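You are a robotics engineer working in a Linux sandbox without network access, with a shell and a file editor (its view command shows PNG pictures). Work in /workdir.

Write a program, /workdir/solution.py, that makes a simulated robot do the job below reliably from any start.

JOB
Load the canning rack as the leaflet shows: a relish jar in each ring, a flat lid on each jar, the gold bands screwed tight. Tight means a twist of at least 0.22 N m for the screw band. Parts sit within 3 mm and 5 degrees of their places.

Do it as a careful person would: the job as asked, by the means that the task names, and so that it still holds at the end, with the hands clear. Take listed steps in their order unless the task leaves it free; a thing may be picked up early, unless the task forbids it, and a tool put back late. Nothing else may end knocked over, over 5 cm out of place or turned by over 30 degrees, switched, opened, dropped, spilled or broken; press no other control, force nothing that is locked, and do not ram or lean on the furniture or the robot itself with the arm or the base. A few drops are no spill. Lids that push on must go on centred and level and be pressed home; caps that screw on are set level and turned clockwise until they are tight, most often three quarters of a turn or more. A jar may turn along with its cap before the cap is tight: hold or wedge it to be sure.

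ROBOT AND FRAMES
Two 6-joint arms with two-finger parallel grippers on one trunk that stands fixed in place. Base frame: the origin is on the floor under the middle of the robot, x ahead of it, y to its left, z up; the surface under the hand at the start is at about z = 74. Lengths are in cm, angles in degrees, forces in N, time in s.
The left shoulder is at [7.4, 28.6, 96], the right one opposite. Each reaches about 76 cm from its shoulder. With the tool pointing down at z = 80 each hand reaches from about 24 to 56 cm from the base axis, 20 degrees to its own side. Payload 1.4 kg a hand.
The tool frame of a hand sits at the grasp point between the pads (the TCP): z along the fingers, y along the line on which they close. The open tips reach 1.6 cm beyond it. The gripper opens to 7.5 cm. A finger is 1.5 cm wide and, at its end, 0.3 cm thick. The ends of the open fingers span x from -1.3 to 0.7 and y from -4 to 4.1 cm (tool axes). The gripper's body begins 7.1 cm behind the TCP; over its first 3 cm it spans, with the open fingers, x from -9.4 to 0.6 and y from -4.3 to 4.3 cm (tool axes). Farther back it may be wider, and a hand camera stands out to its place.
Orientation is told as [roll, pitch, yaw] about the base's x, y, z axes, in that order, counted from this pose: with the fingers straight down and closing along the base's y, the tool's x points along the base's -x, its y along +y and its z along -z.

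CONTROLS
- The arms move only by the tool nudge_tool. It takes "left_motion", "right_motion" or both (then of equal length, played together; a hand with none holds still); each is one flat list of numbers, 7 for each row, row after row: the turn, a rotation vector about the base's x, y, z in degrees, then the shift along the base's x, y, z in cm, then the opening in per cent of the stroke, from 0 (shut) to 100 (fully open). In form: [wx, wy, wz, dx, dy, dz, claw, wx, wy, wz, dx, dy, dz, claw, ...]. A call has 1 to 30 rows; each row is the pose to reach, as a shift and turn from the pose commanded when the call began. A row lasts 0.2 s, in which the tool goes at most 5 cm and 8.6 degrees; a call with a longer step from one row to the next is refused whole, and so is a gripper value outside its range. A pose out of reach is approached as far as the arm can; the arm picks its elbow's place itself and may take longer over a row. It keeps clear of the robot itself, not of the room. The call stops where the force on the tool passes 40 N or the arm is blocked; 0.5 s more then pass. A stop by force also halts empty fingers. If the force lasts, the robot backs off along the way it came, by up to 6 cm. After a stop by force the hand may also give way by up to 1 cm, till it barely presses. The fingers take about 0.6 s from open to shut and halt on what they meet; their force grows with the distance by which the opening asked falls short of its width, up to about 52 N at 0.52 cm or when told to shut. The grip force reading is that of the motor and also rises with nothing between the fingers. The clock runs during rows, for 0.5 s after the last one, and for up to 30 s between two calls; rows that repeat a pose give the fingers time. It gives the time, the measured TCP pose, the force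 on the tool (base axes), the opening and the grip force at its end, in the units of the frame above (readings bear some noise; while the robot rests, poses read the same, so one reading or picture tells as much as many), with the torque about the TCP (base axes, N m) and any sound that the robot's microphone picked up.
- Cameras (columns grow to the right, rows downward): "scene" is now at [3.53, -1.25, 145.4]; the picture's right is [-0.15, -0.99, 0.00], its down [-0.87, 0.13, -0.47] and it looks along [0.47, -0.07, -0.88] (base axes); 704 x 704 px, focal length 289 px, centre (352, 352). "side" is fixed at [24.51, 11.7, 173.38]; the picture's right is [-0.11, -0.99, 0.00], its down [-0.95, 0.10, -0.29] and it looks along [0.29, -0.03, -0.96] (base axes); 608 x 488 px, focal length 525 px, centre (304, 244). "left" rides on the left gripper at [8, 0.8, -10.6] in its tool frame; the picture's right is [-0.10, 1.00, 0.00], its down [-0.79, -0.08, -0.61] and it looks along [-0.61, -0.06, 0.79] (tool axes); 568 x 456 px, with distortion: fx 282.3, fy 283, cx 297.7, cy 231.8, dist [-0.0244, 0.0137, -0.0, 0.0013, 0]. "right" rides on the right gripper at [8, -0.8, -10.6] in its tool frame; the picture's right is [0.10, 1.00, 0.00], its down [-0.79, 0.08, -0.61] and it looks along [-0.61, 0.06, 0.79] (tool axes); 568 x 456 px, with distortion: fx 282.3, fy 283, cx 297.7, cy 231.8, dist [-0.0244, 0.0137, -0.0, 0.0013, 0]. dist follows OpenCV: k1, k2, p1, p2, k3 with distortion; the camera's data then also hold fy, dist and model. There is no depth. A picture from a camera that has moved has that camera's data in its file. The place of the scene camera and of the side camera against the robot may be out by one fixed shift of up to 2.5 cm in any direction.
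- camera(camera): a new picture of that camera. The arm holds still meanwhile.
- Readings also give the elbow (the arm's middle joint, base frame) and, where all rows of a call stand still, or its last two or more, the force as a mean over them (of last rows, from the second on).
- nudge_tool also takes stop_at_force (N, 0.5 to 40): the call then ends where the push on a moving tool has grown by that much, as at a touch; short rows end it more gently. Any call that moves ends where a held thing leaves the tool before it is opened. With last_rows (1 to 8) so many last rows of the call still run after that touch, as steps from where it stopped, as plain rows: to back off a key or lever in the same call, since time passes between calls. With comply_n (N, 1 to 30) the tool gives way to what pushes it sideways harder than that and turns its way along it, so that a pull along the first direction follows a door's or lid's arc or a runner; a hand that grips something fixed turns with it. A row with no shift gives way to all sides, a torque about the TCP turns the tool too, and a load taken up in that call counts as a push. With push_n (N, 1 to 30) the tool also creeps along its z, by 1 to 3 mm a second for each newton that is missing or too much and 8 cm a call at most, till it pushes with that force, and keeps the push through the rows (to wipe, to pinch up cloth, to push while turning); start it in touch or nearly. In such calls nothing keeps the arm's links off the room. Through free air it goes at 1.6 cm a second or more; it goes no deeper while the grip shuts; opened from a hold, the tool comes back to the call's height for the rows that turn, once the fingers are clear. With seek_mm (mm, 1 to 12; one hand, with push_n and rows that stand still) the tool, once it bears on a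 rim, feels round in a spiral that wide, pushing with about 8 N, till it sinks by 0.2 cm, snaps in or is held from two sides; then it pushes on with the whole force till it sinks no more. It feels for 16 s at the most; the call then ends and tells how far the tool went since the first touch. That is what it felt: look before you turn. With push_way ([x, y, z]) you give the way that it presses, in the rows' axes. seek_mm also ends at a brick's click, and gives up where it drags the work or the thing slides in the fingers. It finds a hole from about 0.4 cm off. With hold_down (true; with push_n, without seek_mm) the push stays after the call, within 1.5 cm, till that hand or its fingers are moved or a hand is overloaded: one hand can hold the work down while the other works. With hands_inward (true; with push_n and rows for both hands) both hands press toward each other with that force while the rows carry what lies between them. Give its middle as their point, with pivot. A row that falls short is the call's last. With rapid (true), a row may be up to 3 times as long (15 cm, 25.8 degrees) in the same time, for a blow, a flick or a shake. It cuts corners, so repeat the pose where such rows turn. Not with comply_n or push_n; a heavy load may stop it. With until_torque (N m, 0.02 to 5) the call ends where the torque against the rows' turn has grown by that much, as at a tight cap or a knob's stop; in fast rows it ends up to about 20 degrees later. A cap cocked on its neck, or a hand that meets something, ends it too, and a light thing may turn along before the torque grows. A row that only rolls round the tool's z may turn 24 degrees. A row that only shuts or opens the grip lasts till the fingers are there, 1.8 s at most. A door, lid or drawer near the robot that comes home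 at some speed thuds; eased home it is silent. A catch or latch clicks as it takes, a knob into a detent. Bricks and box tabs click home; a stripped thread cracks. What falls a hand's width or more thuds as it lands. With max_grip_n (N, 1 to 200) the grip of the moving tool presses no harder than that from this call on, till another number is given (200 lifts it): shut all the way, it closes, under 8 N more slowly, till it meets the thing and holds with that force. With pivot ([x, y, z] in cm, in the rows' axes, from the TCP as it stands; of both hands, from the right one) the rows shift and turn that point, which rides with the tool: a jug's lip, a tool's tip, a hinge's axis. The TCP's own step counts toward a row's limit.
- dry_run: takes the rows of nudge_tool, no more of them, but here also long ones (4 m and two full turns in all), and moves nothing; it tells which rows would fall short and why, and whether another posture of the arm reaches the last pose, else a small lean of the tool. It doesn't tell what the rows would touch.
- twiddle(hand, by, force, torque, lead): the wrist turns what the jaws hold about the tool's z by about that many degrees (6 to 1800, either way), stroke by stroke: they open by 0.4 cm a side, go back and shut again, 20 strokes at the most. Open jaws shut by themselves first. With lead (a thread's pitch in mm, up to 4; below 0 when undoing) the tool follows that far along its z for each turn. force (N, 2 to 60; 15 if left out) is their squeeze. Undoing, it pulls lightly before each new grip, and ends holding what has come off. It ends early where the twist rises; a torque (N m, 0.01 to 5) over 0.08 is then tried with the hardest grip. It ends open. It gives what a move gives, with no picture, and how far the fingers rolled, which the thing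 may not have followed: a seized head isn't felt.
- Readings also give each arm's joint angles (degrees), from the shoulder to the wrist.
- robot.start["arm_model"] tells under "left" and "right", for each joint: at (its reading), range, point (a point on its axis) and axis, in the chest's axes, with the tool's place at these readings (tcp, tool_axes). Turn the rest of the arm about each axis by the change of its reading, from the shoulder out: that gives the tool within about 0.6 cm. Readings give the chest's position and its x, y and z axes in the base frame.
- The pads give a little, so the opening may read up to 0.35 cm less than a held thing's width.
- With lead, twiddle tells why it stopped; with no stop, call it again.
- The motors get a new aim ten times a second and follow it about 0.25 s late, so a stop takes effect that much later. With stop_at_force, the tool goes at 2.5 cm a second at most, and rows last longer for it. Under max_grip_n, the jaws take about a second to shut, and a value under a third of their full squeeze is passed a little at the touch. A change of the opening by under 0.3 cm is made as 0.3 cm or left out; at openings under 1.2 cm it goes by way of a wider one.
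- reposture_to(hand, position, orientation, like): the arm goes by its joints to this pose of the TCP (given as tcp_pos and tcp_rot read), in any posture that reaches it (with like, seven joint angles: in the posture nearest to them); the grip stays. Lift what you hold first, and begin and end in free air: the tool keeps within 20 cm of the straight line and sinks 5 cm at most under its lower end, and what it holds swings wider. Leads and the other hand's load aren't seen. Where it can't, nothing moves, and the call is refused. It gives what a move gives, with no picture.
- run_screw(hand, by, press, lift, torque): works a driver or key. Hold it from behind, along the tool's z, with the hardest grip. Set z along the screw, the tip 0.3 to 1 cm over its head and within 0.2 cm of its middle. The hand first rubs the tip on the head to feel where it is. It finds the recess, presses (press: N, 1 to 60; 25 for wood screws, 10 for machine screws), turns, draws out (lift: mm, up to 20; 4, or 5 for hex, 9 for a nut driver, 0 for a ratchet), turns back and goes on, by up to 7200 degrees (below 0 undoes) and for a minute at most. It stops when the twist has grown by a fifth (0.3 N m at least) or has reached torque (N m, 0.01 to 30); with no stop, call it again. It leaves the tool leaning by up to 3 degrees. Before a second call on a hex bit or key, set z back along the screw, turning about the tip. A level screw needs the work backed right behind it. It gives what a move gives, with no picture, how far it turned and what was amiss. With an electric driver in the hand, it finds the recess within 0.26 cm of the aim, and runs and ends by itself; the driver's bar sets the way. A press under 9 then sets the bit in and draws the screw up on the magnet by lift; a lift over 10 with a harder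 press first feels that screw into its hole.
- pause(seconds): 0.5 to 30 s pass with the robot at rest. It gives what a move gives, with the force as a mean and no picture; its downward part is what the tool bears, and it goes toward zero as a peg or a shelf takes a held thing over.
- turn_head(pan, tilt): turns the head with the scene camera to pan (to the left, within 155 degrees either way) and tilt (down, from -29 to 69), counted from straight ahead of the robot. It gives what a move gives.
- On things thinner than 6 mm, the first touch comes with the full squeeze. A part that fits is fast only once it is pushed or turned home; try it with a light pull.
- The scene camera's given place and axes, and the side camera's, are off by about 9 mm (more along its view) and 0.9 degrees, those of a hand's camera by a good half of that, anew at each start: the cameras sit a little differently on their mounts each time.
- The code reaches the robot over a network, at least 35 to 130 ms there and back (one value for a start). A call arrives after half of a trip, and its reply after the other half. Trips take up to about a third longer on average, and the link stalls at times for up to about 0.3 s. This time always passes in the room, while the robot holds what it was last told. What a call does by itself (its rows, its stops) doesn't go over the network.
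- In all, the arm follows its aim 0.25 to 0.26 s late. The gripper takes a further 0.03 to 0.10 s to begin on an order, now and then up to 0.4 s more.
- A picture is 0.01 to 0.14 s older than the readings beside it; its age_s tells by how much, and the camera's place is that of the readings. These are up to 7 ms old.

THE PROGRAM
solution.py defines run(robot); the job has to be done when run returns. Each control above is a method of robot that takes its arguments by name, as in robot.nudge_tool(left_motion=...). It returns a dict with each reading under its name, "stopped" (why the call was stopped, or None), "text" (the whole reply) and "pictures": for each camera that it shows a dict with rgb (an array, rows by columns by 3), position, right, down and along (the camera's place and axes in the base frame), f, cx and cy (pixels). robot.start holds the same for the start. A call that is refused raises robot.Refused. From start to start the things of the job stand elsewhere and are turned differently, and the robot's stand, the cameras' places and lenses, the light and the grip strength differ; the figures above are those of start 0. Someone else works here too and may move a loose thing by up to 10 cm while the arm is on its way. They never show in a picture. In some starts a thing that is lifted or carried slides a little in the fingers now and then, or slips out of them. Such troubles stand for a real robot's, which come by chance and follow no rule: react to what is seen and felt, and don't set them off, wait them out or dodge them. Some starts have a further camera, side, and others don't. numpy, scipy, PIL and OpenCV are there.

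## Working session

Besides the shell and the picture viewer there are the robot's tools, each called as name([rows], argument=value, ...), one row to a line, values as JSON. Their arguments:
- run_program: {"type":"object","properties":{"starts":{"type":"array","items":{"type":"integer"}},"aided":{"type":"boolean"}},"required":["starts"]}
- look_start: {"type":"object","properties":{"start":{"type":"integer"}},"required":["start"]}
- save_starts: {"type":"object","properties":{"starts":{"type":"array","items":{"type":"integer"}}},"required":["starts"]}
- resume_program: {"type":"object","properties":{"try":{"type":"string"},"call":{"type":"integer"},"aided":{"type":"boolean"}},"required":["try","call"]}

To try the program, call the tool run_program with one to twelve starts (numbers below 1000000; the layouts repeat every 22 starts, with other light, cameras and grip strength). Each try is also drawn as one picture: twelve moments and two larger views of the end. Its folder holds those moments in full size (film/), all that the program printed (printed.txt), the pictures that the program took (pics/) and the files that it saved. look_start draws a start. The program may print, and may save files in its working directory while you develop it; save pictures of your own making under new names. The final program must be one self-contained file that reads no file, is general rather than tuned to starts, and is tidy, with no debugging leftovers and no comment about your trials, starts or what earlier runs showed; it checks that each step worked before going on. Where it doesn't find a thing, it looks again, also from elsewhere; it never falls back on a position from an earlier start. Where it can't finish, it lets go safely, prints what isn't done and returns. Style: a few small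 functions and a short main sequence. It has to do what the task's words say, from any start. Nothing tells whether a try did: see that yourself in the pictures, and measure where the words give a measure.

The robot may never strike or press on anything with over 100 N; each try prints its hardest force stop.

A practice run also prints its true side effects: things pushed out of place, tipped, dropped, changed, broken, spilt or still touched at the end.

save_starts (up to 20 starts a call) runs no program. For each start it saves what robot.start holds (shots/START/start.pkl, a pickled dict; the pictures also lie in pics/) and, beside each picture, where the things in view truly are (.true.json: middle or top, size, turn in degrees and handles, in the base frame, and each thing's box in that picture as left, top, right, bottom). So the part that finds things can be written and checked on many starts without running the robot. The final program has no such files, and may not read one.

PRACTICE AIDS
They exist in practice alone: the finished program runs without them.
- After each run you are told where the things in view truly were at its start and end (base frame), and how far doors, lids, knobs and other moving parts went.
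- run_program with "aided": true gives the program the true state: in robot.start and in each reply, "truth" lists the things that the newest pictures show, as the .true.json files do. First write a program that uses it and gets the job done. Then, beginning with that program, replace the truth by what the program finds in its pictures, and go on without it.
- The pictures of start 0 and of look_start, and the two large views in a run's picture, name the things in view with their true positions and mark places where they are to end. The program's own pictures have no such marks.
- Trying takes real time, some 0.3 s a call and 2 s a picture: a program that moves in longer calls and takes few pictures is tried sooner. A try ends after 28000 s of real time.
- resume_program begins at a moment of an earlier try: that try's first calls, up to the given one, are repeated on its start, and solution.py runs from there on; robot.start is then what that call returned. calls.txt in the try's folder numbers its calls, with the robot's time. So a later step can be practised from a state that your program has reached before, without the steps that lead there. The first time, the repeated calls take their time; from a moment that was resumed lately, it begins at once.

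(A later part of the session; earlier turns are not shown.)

```bash
cd /workdir; ls; wc -l src/*.py dev/*.py; grep -a "XL\|XR\|XB\|TROUBLE" runs/032_start*/out.txt | cut -c1-260
```

```text
__pycache__
dev
out.txt
pics
runs
shots
solution.py
src
start0
view
   151 src/a_core.py
   152 src/b_vision.py
   103 src/c_rack.py
   185 src/d_arm.py
   112 src/e_bench.py
   179 src/f_plan.py
   510 src/g_skills.py
    28 dev/cal.py
    41 dev/carve.py
    17 dev/data.py
   112 dev/dbg.py
    21 dev/ds.py
    14 dev/e1.py
    50 dev/e10.py
    36 dev/e11.py
    21 dev/e12.py
    26 dev/e2.py
    22 dev/e3.py
    16 dev/e4.py
    42 dev/e5.py
    21 dev/e6.py
    24 dev/e7.py
    36 dev/e8.py
    12 dev/e9.py
     9 dev/ed.py
    47 dev/exp1.py
    25 dev/gt.py
    17 dev/kin0.py
    15 dev/lay.py
    56 dev/lib0.py
    23 dev/lint.py
   104 dev/mock.py
    12 dev/mont.py
   296 dev/old_core.py
    21 dev/ov.py
    28 dev/plan_view.py
    17 dev/resume.py
    14 dev/show.py
    44 dev/sim.py
    17 dev/t1.py
     9 dev/t10.py
     9 dev/t11.py
    24 dev/t12.py
    10 dev/t13.py
     5 dev/t14.py
    18 dev/t15.py
    17 dev/t16.py
    10 dev/t17.py
    19 dev/t18.py
    21 dev/t19.py
    41 dev/t2.py
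    19 dev/t20.py
    22 dev/t21.py
     8 dev/t22.py
    12 dev/t23.py
    15 dev/t24.py
     6 dev/t25.py
    15 dev/t26.py
    12 dev/t27.py
    11 dev/t28.py
    43 dev/t29.py
     7 dev/t3.py
    26 dev/t30.py
    22 dev/t31.py
    24 dev/t32.py
    29 dev/t33.py
    17 dev/t34.py
    13 dev/t35.py
    14 dev/t36.py
    15 dev/t37.py
    14 dev/t38.py
    37 dev/t39.py
    18 dev/t4.py
    24 dev/t40.py
    34 dev/t41.py
    19 dev/t42.py
    31 dev/t43.py
    11 dev/t44.py
    12 dev/t45.py
    20 dev/t46.py
    13 dev/t47.py
    21 dev/t5.py
    15 dev/t6.py
    22 dev/t7.py
    24 dev/t8.py
    29 dev/t9.py
   103 dev/vis0.py
    42 dev/x1.py
    14 dev/x_dry.py
    20 dev/x_stretch.py
  3712 total
runs/032_start45/out.txt:86 XL way0 p20 lined [ 0.08 -0.05 1.4 ]t1 low [0.05 0.08 1. ]t1 lag0.17 open [ 0.05 0.08 -0. ]t0 away [ 0.05 0.08 -0. ]t0
runs/032_start45/out.txt:94 XR w5.02 5.02 [ 0.08 -0.05 1.7 ]t1
runs/032_start45/out.txt:121 XL way1 p20 lined [0.14 0.03 2.2 ]t3 low [ 0.22 -0.02 1.5 ]t3 lag0.69 ajar [-1.63 -0.51 0.2 ]t0 open [-1.63 -0.51 0.2 ]t0 away [-1.63 -0.51 0.2 ]t0
runs/032_start45/out.txt:122 TROUBLE the lid is not where it should be @ ['work', 'refit']
runs/032_start45/out.txt:    if STATE['n']>MAX_TROUBLE: raise SystemError('too much trouble')
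runs/032_start48/out.txt:95 XL way1 p20 lined [-0.02 0.14 1.2 ]t0 low [ 0.04 -0.28 1. ]t1 lag0.81 ajar [-0.02 -0.36 0.1 ]t3 open [-0.03 -0.72 0.1 ]t7 away [-0.03 -0.72 0.1 ]t7
runs/032_start48/out.txt:103 XR w4.92 4.92 [0.16 0.38 1. ]t2
runs/032_start48/out.txt:117 XL way2 p20 lined [0.06 0.08 1.3 ]t2 low [-0.08 0.06 0.7 ]t2 lag0.38 open [-0.08 0.06 -0. ]t0 away [-0.08 0.06 -0. ]t0
runs/032_start48/out.txt:124 XR w5.07 5.07 [-0.12 -0.16 1.8 ]t1
runs/032_start48/out.txt:152 XL way0 p20 lined [0.98 0.15 1.5 ]t13 low [0.92 0.07 1.2 ]t12 lag-0.30 open [-0.06 -0.08 -0. ]t0 away [-0.06 -0.08 -0. ]t0
runs/032_start48/out.txt:160 XR w4.96 4.96 [-0.2 0.4 2.6]t1
runs/032_start48/out.txt:183 XL way1 p20 lined [-0.08 0.06 1.4 ]t0 low [-0.06 -0.08 0.3 ]t0 lag0.24 ajar [ 0. 0. -0.]t0 open [ 0. 0. -0.]t0 away [ 0. 0. -0.]t0
runs/032_start48/out.txt:191 XR w5.03 5.03 [-0.06 -0.08 1.9 ]t1
runs/032_start48/out.txt:218 XL way2 p20 lined [0.28 0.04 1.9 ]t4 low [0.42 0.06 1.7 ]t5 lag0.67 open [-1.17 -0.75 0.2 ]t0 away [-1.17 -0.75 0.2 ]t0
runs/032_start48/out.txt:244 XL way0 p20 lined [0.14 0.02 1.1 ]t0 low [ 0.16 -0.12 0.9 ]t0 lag0.26 open [ 0.54 -0.78 0.4 ]t7 away [ 0.5 -0.5 0.4]t6
runs/032_start48/out.txt:252 XR w5.0 5.0 [-0.7 -0.1 0.1]t6
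runs/032_start48/out.txt:281 XL way1 p20 lined [-0.7 -0.1 0.1]t6 low [ 0.32 -0.24 0.9 ]t5 lag0.74 ajar [ 0.4 -0.3 0.4]t6 open [ 0.46 -0.22 0.4 ]t6 away [ 0.46 -0.22 0.4 ]t6
runs/032_start48/out.txt:289 XR w5.14 5.0 [-0.54 -0.22 0.1 ]t6
runs/032_start48/out.txt:317 XL way2 p20 lined [-0.46 -0.28 0.1 ]t6 low [-0.54 -0.22 0.2 ]t1 lag0.12 open [-0.54 -1.22 0.2 ]t0 away [-0.48 -1.14 0.2 ]t9
runs/032_start48/out.txt:325 XR w5.07 5.07 [-0.06 -0.08 1.7 ]t2
runs/032_start48/out.txt:354 XL way1 p20 lined [0.56 0.08 1.4 ]t9 low [0.64 0.02 0.9 ]t10 lag0.01 ajar [0.56 0.08 0.1 ]t5 open [0.56 0.08 0.1 ]t5 away [0.56 0.08 0.1 ]t5
runs/032_start48/out.txt:390 XB way0 p20 lid [0.56 0.08 0.1 ]t5 lined [ 0.08 -0.06 2.2 ]t1 end [ 0.18 -0.26 1.6 ]t1 lag1.31 jar t 0 miss [ 0.06 -0.22  1.31]
runs/032_start48/out.txt:404 XB way1 p20 lid [0.48 0.14 0.1 ]t4 lined [0. 0. 1.9]t1 in [0.12 0.66 1.9 ]t16 hook [0.32 0.26 1.6 ]t15 end [ 0.38 -0.16 1.6 ]t2 lag1.31 jar t 0 miss [ 0.23 -0.23  1.31]
runs/032_start48/out.txt:422 XB way0 p20 lid [0.34 0.12 0.1 ]t4 lined [0.06 0.08 2.2 ]t1 end [ 0.22 -0.54 1.8 ]t2 lag1.28 jar t 0 miss [ 0.26 -0.47  1.28]
runs/032_start48/out.txt:449 XB way2 p20 lid [ 0.44 -0.08 0.1 ]t4 lined [0. 0. 2.2]t1 in [-0.3 0.6 2. ]t16 hook [-0.22 0.04 1.9 ]t16 end [-0.14 -0.52 1.8 ]t3 lag1.34 jar t 0 miss [ 0.21 -0.49  1.34]
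runs/032_start48/out.txt:458 XB way0 p20 lid [ 0.4 -0.3 0.1]t4 lined [-0.14 -0.02 2.2 ]t1 end [ 0.18 -0.76 1.8 ]t2 lag1.27 jar t 0 miss [ 0.2  -0.67  1.27]
runs/032_start48/out.txt:471 XB way1 p20 lid [ 0.4 -0.3 0.1]t4 lined [0. 0. 2.1]t1 in [0.14 0.52 2.1 ]t16 hook [0.28 0.04 1.9 ]t15 end [ 0.4 -0.3 1.7]t2 lag1.28 jar t 0 miss [ 0.17 -0.28  1.28]
runs/032_start48/out.txt:486 XB way0 p20 lid [ 0.3 -0.1 0.1]t3 lined [-0.08 0.06 2.2 ]t1 end [ 0.06 -0.42 1.5 ]t1 lag1.03 jar t 0 miss [ 0.11 -0.36  1.03]
runs/032_start48/out.txt:500 XB way2 p20 lid [ 0. 0. -0.]t0 lined [-0.12 -0.16 2.3 ]t1 in [0.42 0.56 2.2 ]t16 hook [0.56 0.08 1.9 ]t16 end [ 0.46 -0.22 1.6 ]t2 lag1.06 jar t 0 miss [ 0.12 -0.2   1.06]
runs/032_start48/out.txt:509 XB way0 p20 lid [-0.06 -0.08 -0. ]t0 lined [0. 0. 2.3]t0 end [ 0.1 -0.2 1.6]t1 lag1.09 jar t 0 miss [ 0.09 -0.27  1.09]
runs/032_start48/out.txt:532 XB way1 p20 lid [-0.08 0.06 -0. ]t0 lined [ 0.08 -0.06 2.2 ]t1 in [-0.08 0.56 2.2 ]t16 hook [ 0.22 -0.04 1.9 ]t16 end [ 0.18 -0.26 1.5 ]t2 lag1.00 jar t 0 miss [ 0.27 -0.19  1.  ]
runs/032_start48/out.txt:541 XB way0 p20 lid [ 0. 0. -0.]t0 lined [-0.06 -0.08 2.2 ]t1 end [ 0.02 -0.14 1.6 ]t1 lag1.16 jar t 0 miss [-0.06 -0.27  1.16]
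runs/032_start48/out.txt:572 XB way2 p20 lid [ 0. 0. -0.]t0 lined [0.06 0.08 2.1 ]t1 in [0.28 0.54 2. ]t15 hook [0.34 0.12 1.8 ]t16 end [ 0.38 -0.16 1.5 ]t2 lag1.05 jar t 0 miss [ 0.06 -0.25  1.05]
runs/032_start48/out.txt:581 XB way0 p20 lid [ 0. 0. -0.]t0 lined [0. 0. 2.3]t1 end [ 0.26 -0.32 1.6 ]t1 lag1.14 jar t 0 miss [ 0.13 -0.33  1.14]
runs/032_start48/out.txt:594 XB way1 p20 lid [ 0. 0. -0.]t0 lined [-0.12 -0.16 2.2 ]t1 in [0.04 0.72 2.1 ]t16 hook [0.2 0.1 1.9]t16 end [ 0.18 -0.26 1.6 ]t2 lag1.04 jar t 0 miss [ 0.07 -0.27  1.04]
runs/032_start50/out.txt:85 XL way1 p20 lined [0.1 0.03 1.4 ]t0 low [ 0.13 -0.07 0.4 ]t0 lag0.28 ajar [ 0. 0. -0.]t0 open [ 0. 0. -0.]t0 away [ 0. 0. -0.]t0
runs/032_start50/out.txt:93 XR w5.06 5.06 [-0.22 0.04 1.6 ]t2
runs/032_start50/out.txt:121 XL way2 p20 lined [ 0.22 -0.04 1. ]t5 low [ 0.32 -0.01 0.2 ]t6 lag0.41 open [-0.1 -0.03 -0. ]t0 away [-0.1 -0.03 -0. ]t0
runs/032_start50/out.txt:129 XR w5.04 5.04 [-0.1 -0.03 1.5 ]t1
runs/032_start50/out.txt:145 XL way0 p20 lined [ 0.44 -0.07 0.9 ]t7 low [ 0.66 -0.11 0.4 ]t11 lag0.27 open [ 0. 0. -0.]t0 away [ 0. 0. -0.]t0
runs/032_start50/out.txt:177 XL way1 p20 lined [ 0. 0. -0.]t0 low [ 0.25 -0.13 0.6 ]t1 lag0.47 ajar [ 0.25 -0.13 0.3 ]t0 open [ 0.25 -0.13 0.3 ]t0 away [ 0.25 -0.13 0.3 ]t0
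runs/032_start50/out.txt:185 XR w5.04 5.04 [-0.1 -0.03 1.5 ]t1
runs/032_start50/out.txt:195 XL way2 p20 lined [-0.13 0.07 1.3 ]t2 low [0.07 0.13 0.9 ]t2 lag0.73 open [ 0.1  0.03 -0. ]t0 away [ 0.1  0.03 -0. ]t0
runs/032_start50/out.txt:203 XR w5.04 5.04 [0.1 0.03 1.6 ]t1
runs/032_start50/out.txt:231 XL way0 p20 lined [0.26 0.18 0.8 ]t1 low [0.29 0.09 0.7 ]t2 lag0.36 open [0.29 0.09 0.1 ]t4 away [0.29 0.09 0.1 ]t4
runs/032_start50/out.txt:238 XR w5.01 5.01 [0.29 0.09 2.6 ]t3
runs/032_start50/out.txt:267 XL way1 p20 lined [0.16 0.15 0.8 ]t4 low [0.29 0.09 0.4 ]t4 lag0.64 ajar [ 0. 0. -0.]t0 open [ 0. 0. -0.]t0 away [ 0. 0. -0.]t0
runs/032_start50/out.txt:273 XR w5.03 5.03 [-0.13 0.07 2.3 ]t1
runs/032_start50/out.txt:283 XL way2 p20 lined [0. 0. 1.3]t0 low [ 0. 0. -0.]t0 lag0.15 open [ 0. 0. -0.]t0 away [ 0. 0. -0.]t0
runs/032_start50/out.txt:291 XR w5.02 5.02 [-0.03 0.1  2.4 ]t1
runs/032_start50/out.txt:308 XL way1 p20 lined [0. 0. 0.8]t0 low [ 0. 0. -0.]t0 lag0.17 ajar [ 0. 0. -0.]t0 open [ 0. 0. -0.]t0 away [ 0. 0. -0.]t0
runs/032_start50/out.txt:315 TROUBLE the band is not where it should be @ ['work', 'fetch', 'pick_up', 'refit']
runs/032_start50/out.txt:    if STATE['n']>MAX_TROUBLE: raise SystemError('too much trouble')
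runs/032_start52/out.txt:80 XL way1 p35 lined [-0.02 -0.1  1.3 ]t1 low [ 0.19 -0.05 0.6 ]t1 lag0.39 ajar [-0.22 -0.05 0.1 ]t3 open [-0.22 -0.05 0.1 ]t3 away [-0.22 -0.05 0.1 ]t3
runs/032_start52/out.txt:88 XR w4.97 4.97 [-0.34 -0.12 1.4 ]t3
runs/032_start52/out.txt:110 XL way2 p35 lined [-0.12 -0.07 1.4 ]t1 low [-0.1  0.02 0.8 ]t1 lag0.12 open [ 0.1 -0.02 -0. ]t0 away [ 0.1 -0.02 -0. ]t0
runs/032_start52/out.txt:118 XR w0.0 0.0 [0.82 0.  0.1 ]t8
runs/032_start52/out.txt:156 XB way0 p40 lid [ 0.81 -0.14 0.1 ]t8 lined [-0.09 0.04 2.6 ]t0 end [ 0.24 -0.44 1.5 ]t2 lag1.02 jar t 0 miss [ 0.31 -0.43  1.02]
runs/032_start52/out.txt:169 XB way1 p40 lid [ 0.77 -0.23 0.1 ]t7 lined [-0.09 0.04 2.2 ]t0 in [-0.11 0.49 2.3 ]t16 hook [0.22 0.01 2. ]t16 end [ 0.28 -0.35 1.5 ]t2 lag1.11 jar t 0 miss [ 0.37 -0.38  1.11]
runs/032_start52/out.txt:178 XB way0 p40 lid [ 0.59 -0.15 0.1 ]t6 lined [-0.09 0.04 2.2 ]t0 end [ 0.19 -0.3  1.4 ]t1 lag1.02 jar t 0 miss [ 0.32 -0.37  1.02]
runs/032_start52/out.txt:197 XB way2 p40 lid [ 0.68 -0.19 0.1 ]t7 lined [0. 0. 2.2]t0 in [0.01 0.76 2.2 ]t16 hook [0.35 0.28 2.1 ]t16 end [ 0.41 -0.07 1.4 ]t2 lag0.97 jar t 0 miss [ 0.32 -0.34  0.97]
runs/032_start52/out.txt:224 XB way0 p40 lid [ 0.41 -0.07 0.1 ]t4 lined [0.04 0.09 2.2 ]t0 end [ 0.28 -0.35 1.4 ]t1 lag1.00 jar t 0 miss [ 0.33 -0.38  1.  ]
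runs/032_start52/out.txt:244 XB way1 p40 lid [0.45 0.02 0.1 ]t4 lined [-0.18 0.08 2.2 ]t0 in [0.15 0.59 2.4 ]t16 hook [0.44 0.24 2.2 ]t16 end [0.36 0.06 1.2 ]t2 lag0.87 jar t 0 miss [ 0.27 -0.08  0.87]
runs/032_start52/out.txt:257 XB way0 p40 lid [0.21 0.23 0.1 ]t3 lined [-0.05 0.13 2.1 ]t0 end [ 0.19 -0.3  1.5 ]t1 lag1.08 jar t 0 miss [ 0.26 -0.36  1.08]
runs/032_start52/out.txt:271 XB way2 p40 lid [0.36 0.06 0.1 ]t3 lined [-0.26 -0.1  1.9 ]t0 in [-0.08 0.8  2.3 ]t16 hook [0.29 0.42 2.2 ]t16 end [0.48 0.33 1.2 ]t1 lag0.80 jar t 0 miss [ 0.38 -0.01  0.8 ]
runs/032_start52/out.txt:282 XB way0 p40 lid [0.2 0.46 0.1 ]t4 lined [-0.09 0.04 2.2 ]t0 end [ 0.32 -0.25 1.5 ]t1 lag1.04 jar t 0 miss [ 0.43 -0.31  1.04]
runs/032_start52/out.txt:298 XB way1 p40 lid [0.44 0.24 0.1 ]t4 lined [-0.22 -0.01 1.9 ]t0 in [-0.07 0.58 2.5 ]t15 hook [0.13 0.05 2.2 ]t15 end [ 0.27 -0.12 1.5 ]t1 lag1.02 jar t 0 miss [ 0.37 -0.24  1.02]
runs/032_start52/out.txt:307 XB way0 p40 lid [0.4 0.15 0.1 ]t4 lined [-0.09 0.04 2.2 ]t0 end [ 0.1 -0.26 1.5 ]t1 lag1.04 jar t 0 miss [ 0.17 -0.33  1.04]
runs/032_start52/out.txt:328 XB way2 p40 lid [0.4 0.15 0.1 ]t4 lined [-0.09 0.04 1.9 ]t0 in [-0.1  0.26 2.5 ]t16 hook [ 0.14 -0.17 2.3 ]t16 end [ 0.19 -0.3  1.5 ]t2 lag1.14 jar t 0 miss [ 0.28 -0.25  1.14]
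runs/032_start52/out.txt:337 XB way0 p40 lid [0.3 0.19 0.1 ]t3 lined [-0.18 0.08 2.1 ]t0 end [ 0.1 -0.26 1.5 ]t1 lag0.99 jar t 0 miss [ 0.27 -0.34  0.99]
runs/032_start52/out.txt:371 XB way1 p40 lid [0.36 0.06 0.1 ]t3 lined [-0.22 -0.01 2.3 ]t0 in [0.02 0.54 2.1 ]t15 hook [0.26 0.1 2.1 ]t15 end [ 0.18 -0.08 1.2 ]t1 lag0.85 jar t 0 miss [ 0.17 -0.2   0.85]
runs/032_start53/out.txt:94 XL way1 p20 lined [0. 0. 1.2]t0 low [ 0.21 -0.07 0.6 ]t1 lag0.59 ajar [-0.1 -0.02 -0. ]t0 open [-0.1 -0.02 -0. ]t0 away [-0.1 -0.02 -0. ]t0
runs/032_start53/out.txt:102 XR w4.98 4.96 [-0.07 -0.21 2.6 ]t0
runs/032_start53/out.txt:130 XL way2 p20 lined [0.07 0.21 0.9 ]t1 low [0.1 0.02 0.7 ]t1 lag0.54 open [-0.1 -0.02 -0. ]t0 away [-0.1 -0.02 -0. ]t0
runs/032_start53/out.txt:138 XR w5.0 5.0 [0. 0. 2.5]t0
runs/032_start53/out.txt:148 XL way0 p20 lined [ 0.21 -0.07 1.2 ]t0 low [0.1 0.02 0.6 ]t0 lag-0.07 open [ 0.02 -0.1 -0. ]t0 away [ 0.02 -0.1 -0. ]t0
runs/032_start53/out.txt:153 XR w5.0 5.0 [0. 0. 2.6]t1
runs/032_start53/out.txt:182 XL way1 p20 lined [0.2 0.03 1.4 ]t1 low [0.3 0.05 0.7 ]t1 lag0.76 ajar [ 0.02 -0.1 -0. ]t0 open [ 0.02 -0.1 -0. ]t0 away [ 0.02 -0.1 -0. ]t0
runs/032_start53/out.txt:189 XR w5.0 5.0 [-0.11 0.08 2.5 ]t0
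runs/032_start53/out.txt:199 XL way2 p20 lined [0.07 0.21 1.5 ]t0 low [0.3 0.05 0.8 ]t1 lag0.82 open [-0.1 -0.02 -0. ]t0 away [-0.1 -0.02 -0. ]t0
runs/032_start53/out.txt:207 XR w4.96 4.96 [0. 0. 1.9]t1
runs/032_start53/out.txt:223 XL way0 p20 lined [0.2 0.03 1.5 ]t2 low [0.2 0.03 0.9 ]t2 lag-0.12 open [ 0. 0. -0.]t0 away [ 0. 0. -0.]t0
runs/032_start53/out.txt:231 XR w4.96 4.96 [-0.02 0.1  1.8 ]t1
runs/032_start53/out.txt:251 XL way1 p20 lined [-0.11 0.08 1.4 ]t1 low [0. 0. 0.8]t1 lag0.58 ajar [ 0. 0. -0.]t0 open [ 0. 0. -0.]t0 away [ 0. 0. -0.]t0
runs/032_start53/out.txt:259 XR w4.96 4.96 [ 0.02 -0.1  1.7 ]t1
runs/032_start53/out.txt:275 XL way2 p20 lined [0. 0. 1.4]t0 low [0. 0. 0.2]t0 lag-0.09 open [ 0.1  0.02 -0. ]t0 away [ 0.1  0.02 -0. ]t0
runs/032_start53/out.txt:283 XR w4.96 4.95 [ 0.34 -0.25 2.4 ]t1
runs/032_start53/out.txt:300 XL way1 p20 lined [0.2 0.03 1.5 ]t1 low [ 0.23 -0.17 1. ]t1 lag0.88 ajar [ 0.23 -0.17 0.1 ]t3 open [ 0.23 -0.17 0.1 ]t3 away [ 0.23 -0.17 0.1 ]t3
runs/032_start53/out.txt:330 XB way0 p20 lid [ 0.23 -0.17 0.1 ]t3 lined [0.1 0.02 2. ]t0 end [ 0.21 -0.07 1.1 ]t1 lag0.78 jar t 0 miss [ 0.18 -0.15  0.78]
runs/032_start53/out.txt:350 TROUBLE something holds the right hand back @ ['work', 'settle']
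runs/032_start53/out.txt:    if STATE['n']>MAX_TROUBLE: raise SystemError('too much trouble')
runs/032_start55/out.txt:46 TROUBLE the left arm stopped: stopped in row 6 (left hand): the held thing left the tool; the commanded pose is now the measured one @ ['work', 'seat_jar', 'bring_over', 'travel', 'follow', 'send']
runs/032_start55/out.txt:    if STATE['n']>MAX_TROUBLE: raise SystemError('too much trouble')
runs/032_start57/out.txt:81 XL way1 p20 lined [-0.1  0.03 1.2 ]t0 low [-0.03 -0.1  0.6 ]t1 lag0.36 ajar [-0.03 -0.1 -0. ]t0 open [-0.03 -0.1 -0. ]t0 away [-0.03 -0.1 -0. ]t0
runs/032_start57/out.txt:89 XR w5.0 5.0 [-0.1  0.03 2.3 ]t1
runs/032_start57/out.txt:111 XL way2 p20 lined [-0.03 -0.1  1.4 ]t0 low [ 0.04 -0.22 0.6 ]t1 lag0.39 open [ 0. 0. -0.]t0 away [ 0. 0. -0.]t0
runs/032_start57/out.txt:119 XR w4.99 4.98 [-0.03 -0.1  2.4 ]t0
runs/032_start57/out.txt:147 XL way0 p20 lined [-0.19 0.05 1. ]t0 low [-0.17 0.15 0.7 ]t0 lag-0.02 open [ 0.1 -0.03 -0. ]t0 away [ 0.1 -0.03 -0. ]t0
runs/032_start57/out.txt:155 XR w4.98 4.98 [0.03 0.1 2.3 ]t0
runs/032_start57/out.txt:178 XL way1 p20 lined [-0.1  0.03 1.3 ]t1 low [-0.03 -0.1  0.7 ]t1 lag0.51 ajar [-0.03 -0.1 -0. ]t0 open [-0.03 -0.1 -0. ]t0 away [-0.03 -0.1 -0. ]t0
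runs/032_start57/out.txt:186 XR w4.98 4.97 [-0.07 0.12 2.5 ]t0
runs/032_start57/out.txt:192 XL way2 p20 lined [-0.03 -0.1  1.5 ]t0 low [0. 0. 0.5]t0 lag0.27 open [-0.03 -0.1 -0. ]t0 away [-0.03 -0.1 -0. ]t0
runs/032_start57/out.txt:200 XR w4.97 4.97 [ 0.1 -0.03 1.9 ]t1
runs/032_start57/out.txt:210 XL way0 p20 lined [0.22 0.04 1.2 ]t1 low [0.12 0.07 1. ]t1 lag0.34 open [ 0. 0. -0.]t0 away [ 0. 0. -0.]t0
runs/032_start57/out.txt:216 XR w4.97 4.97 [0. 0. 1.8]t2
runs/032_start57/out.txt:233 XL way1 p20 lined [0.03 0.1 1.1 ]t0 low [ 0.1 -0.03 0.7 ]t0 lag0.44 ajar [ 0.1 -0.03 -0. ]t0 open [ 0.1 -0.03 -0. ]t0 away [ 0.1 -0.03 -0. ]t0
runs/032_start57/out.txt:241 XR w5.0 5.0 [0. 0. 2.5]t0
runs/032_start57/out.txt:269 XL way2 p20 lined [0. 0. 1.2]t0 low [ 0.07 -0.12 0.5 ]t1 lag0.38 open [ 0.17 -0.15 0.1 ]t3 away [ 0.17 -0.15 0.1 ]t3
runs/032_start57/out.txt:277 XR w4.97 4.97 [ 0.19 -0.05 1.6 ]t2
runs/032_start57/out.txt:288 XL way1 p20 lined [0.22 0.04 1.1 ]t2 low [0.22 0.04 0.1 ]t2 lag0.16 ajar [-0.03 -0.1 -0. ]t0 open [-0.03 -0.1 -0. ]t0 away [-0.03 -0.1 -0. ]t0
runs/032_start57/out.txt:314 XB way0 p20 lid [-0.03 -0.1 -0. ]t0 lined [ 0.1 -0.03 2.1 ]t0 end [ 0.07 -0.12 0.9 ]t1 lag0.48 jar t 0 miss [ 0.09 -0.11  0.48]
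runs/032_start57/out.txt:335 TROUBLE the right arm stopped: out of reach @ ['work', 'follow', 'send']
runs/032_start57/out.txt:    if STATE['n']>MAX_TROUBLE: raise SystemError('too much trouble')
```

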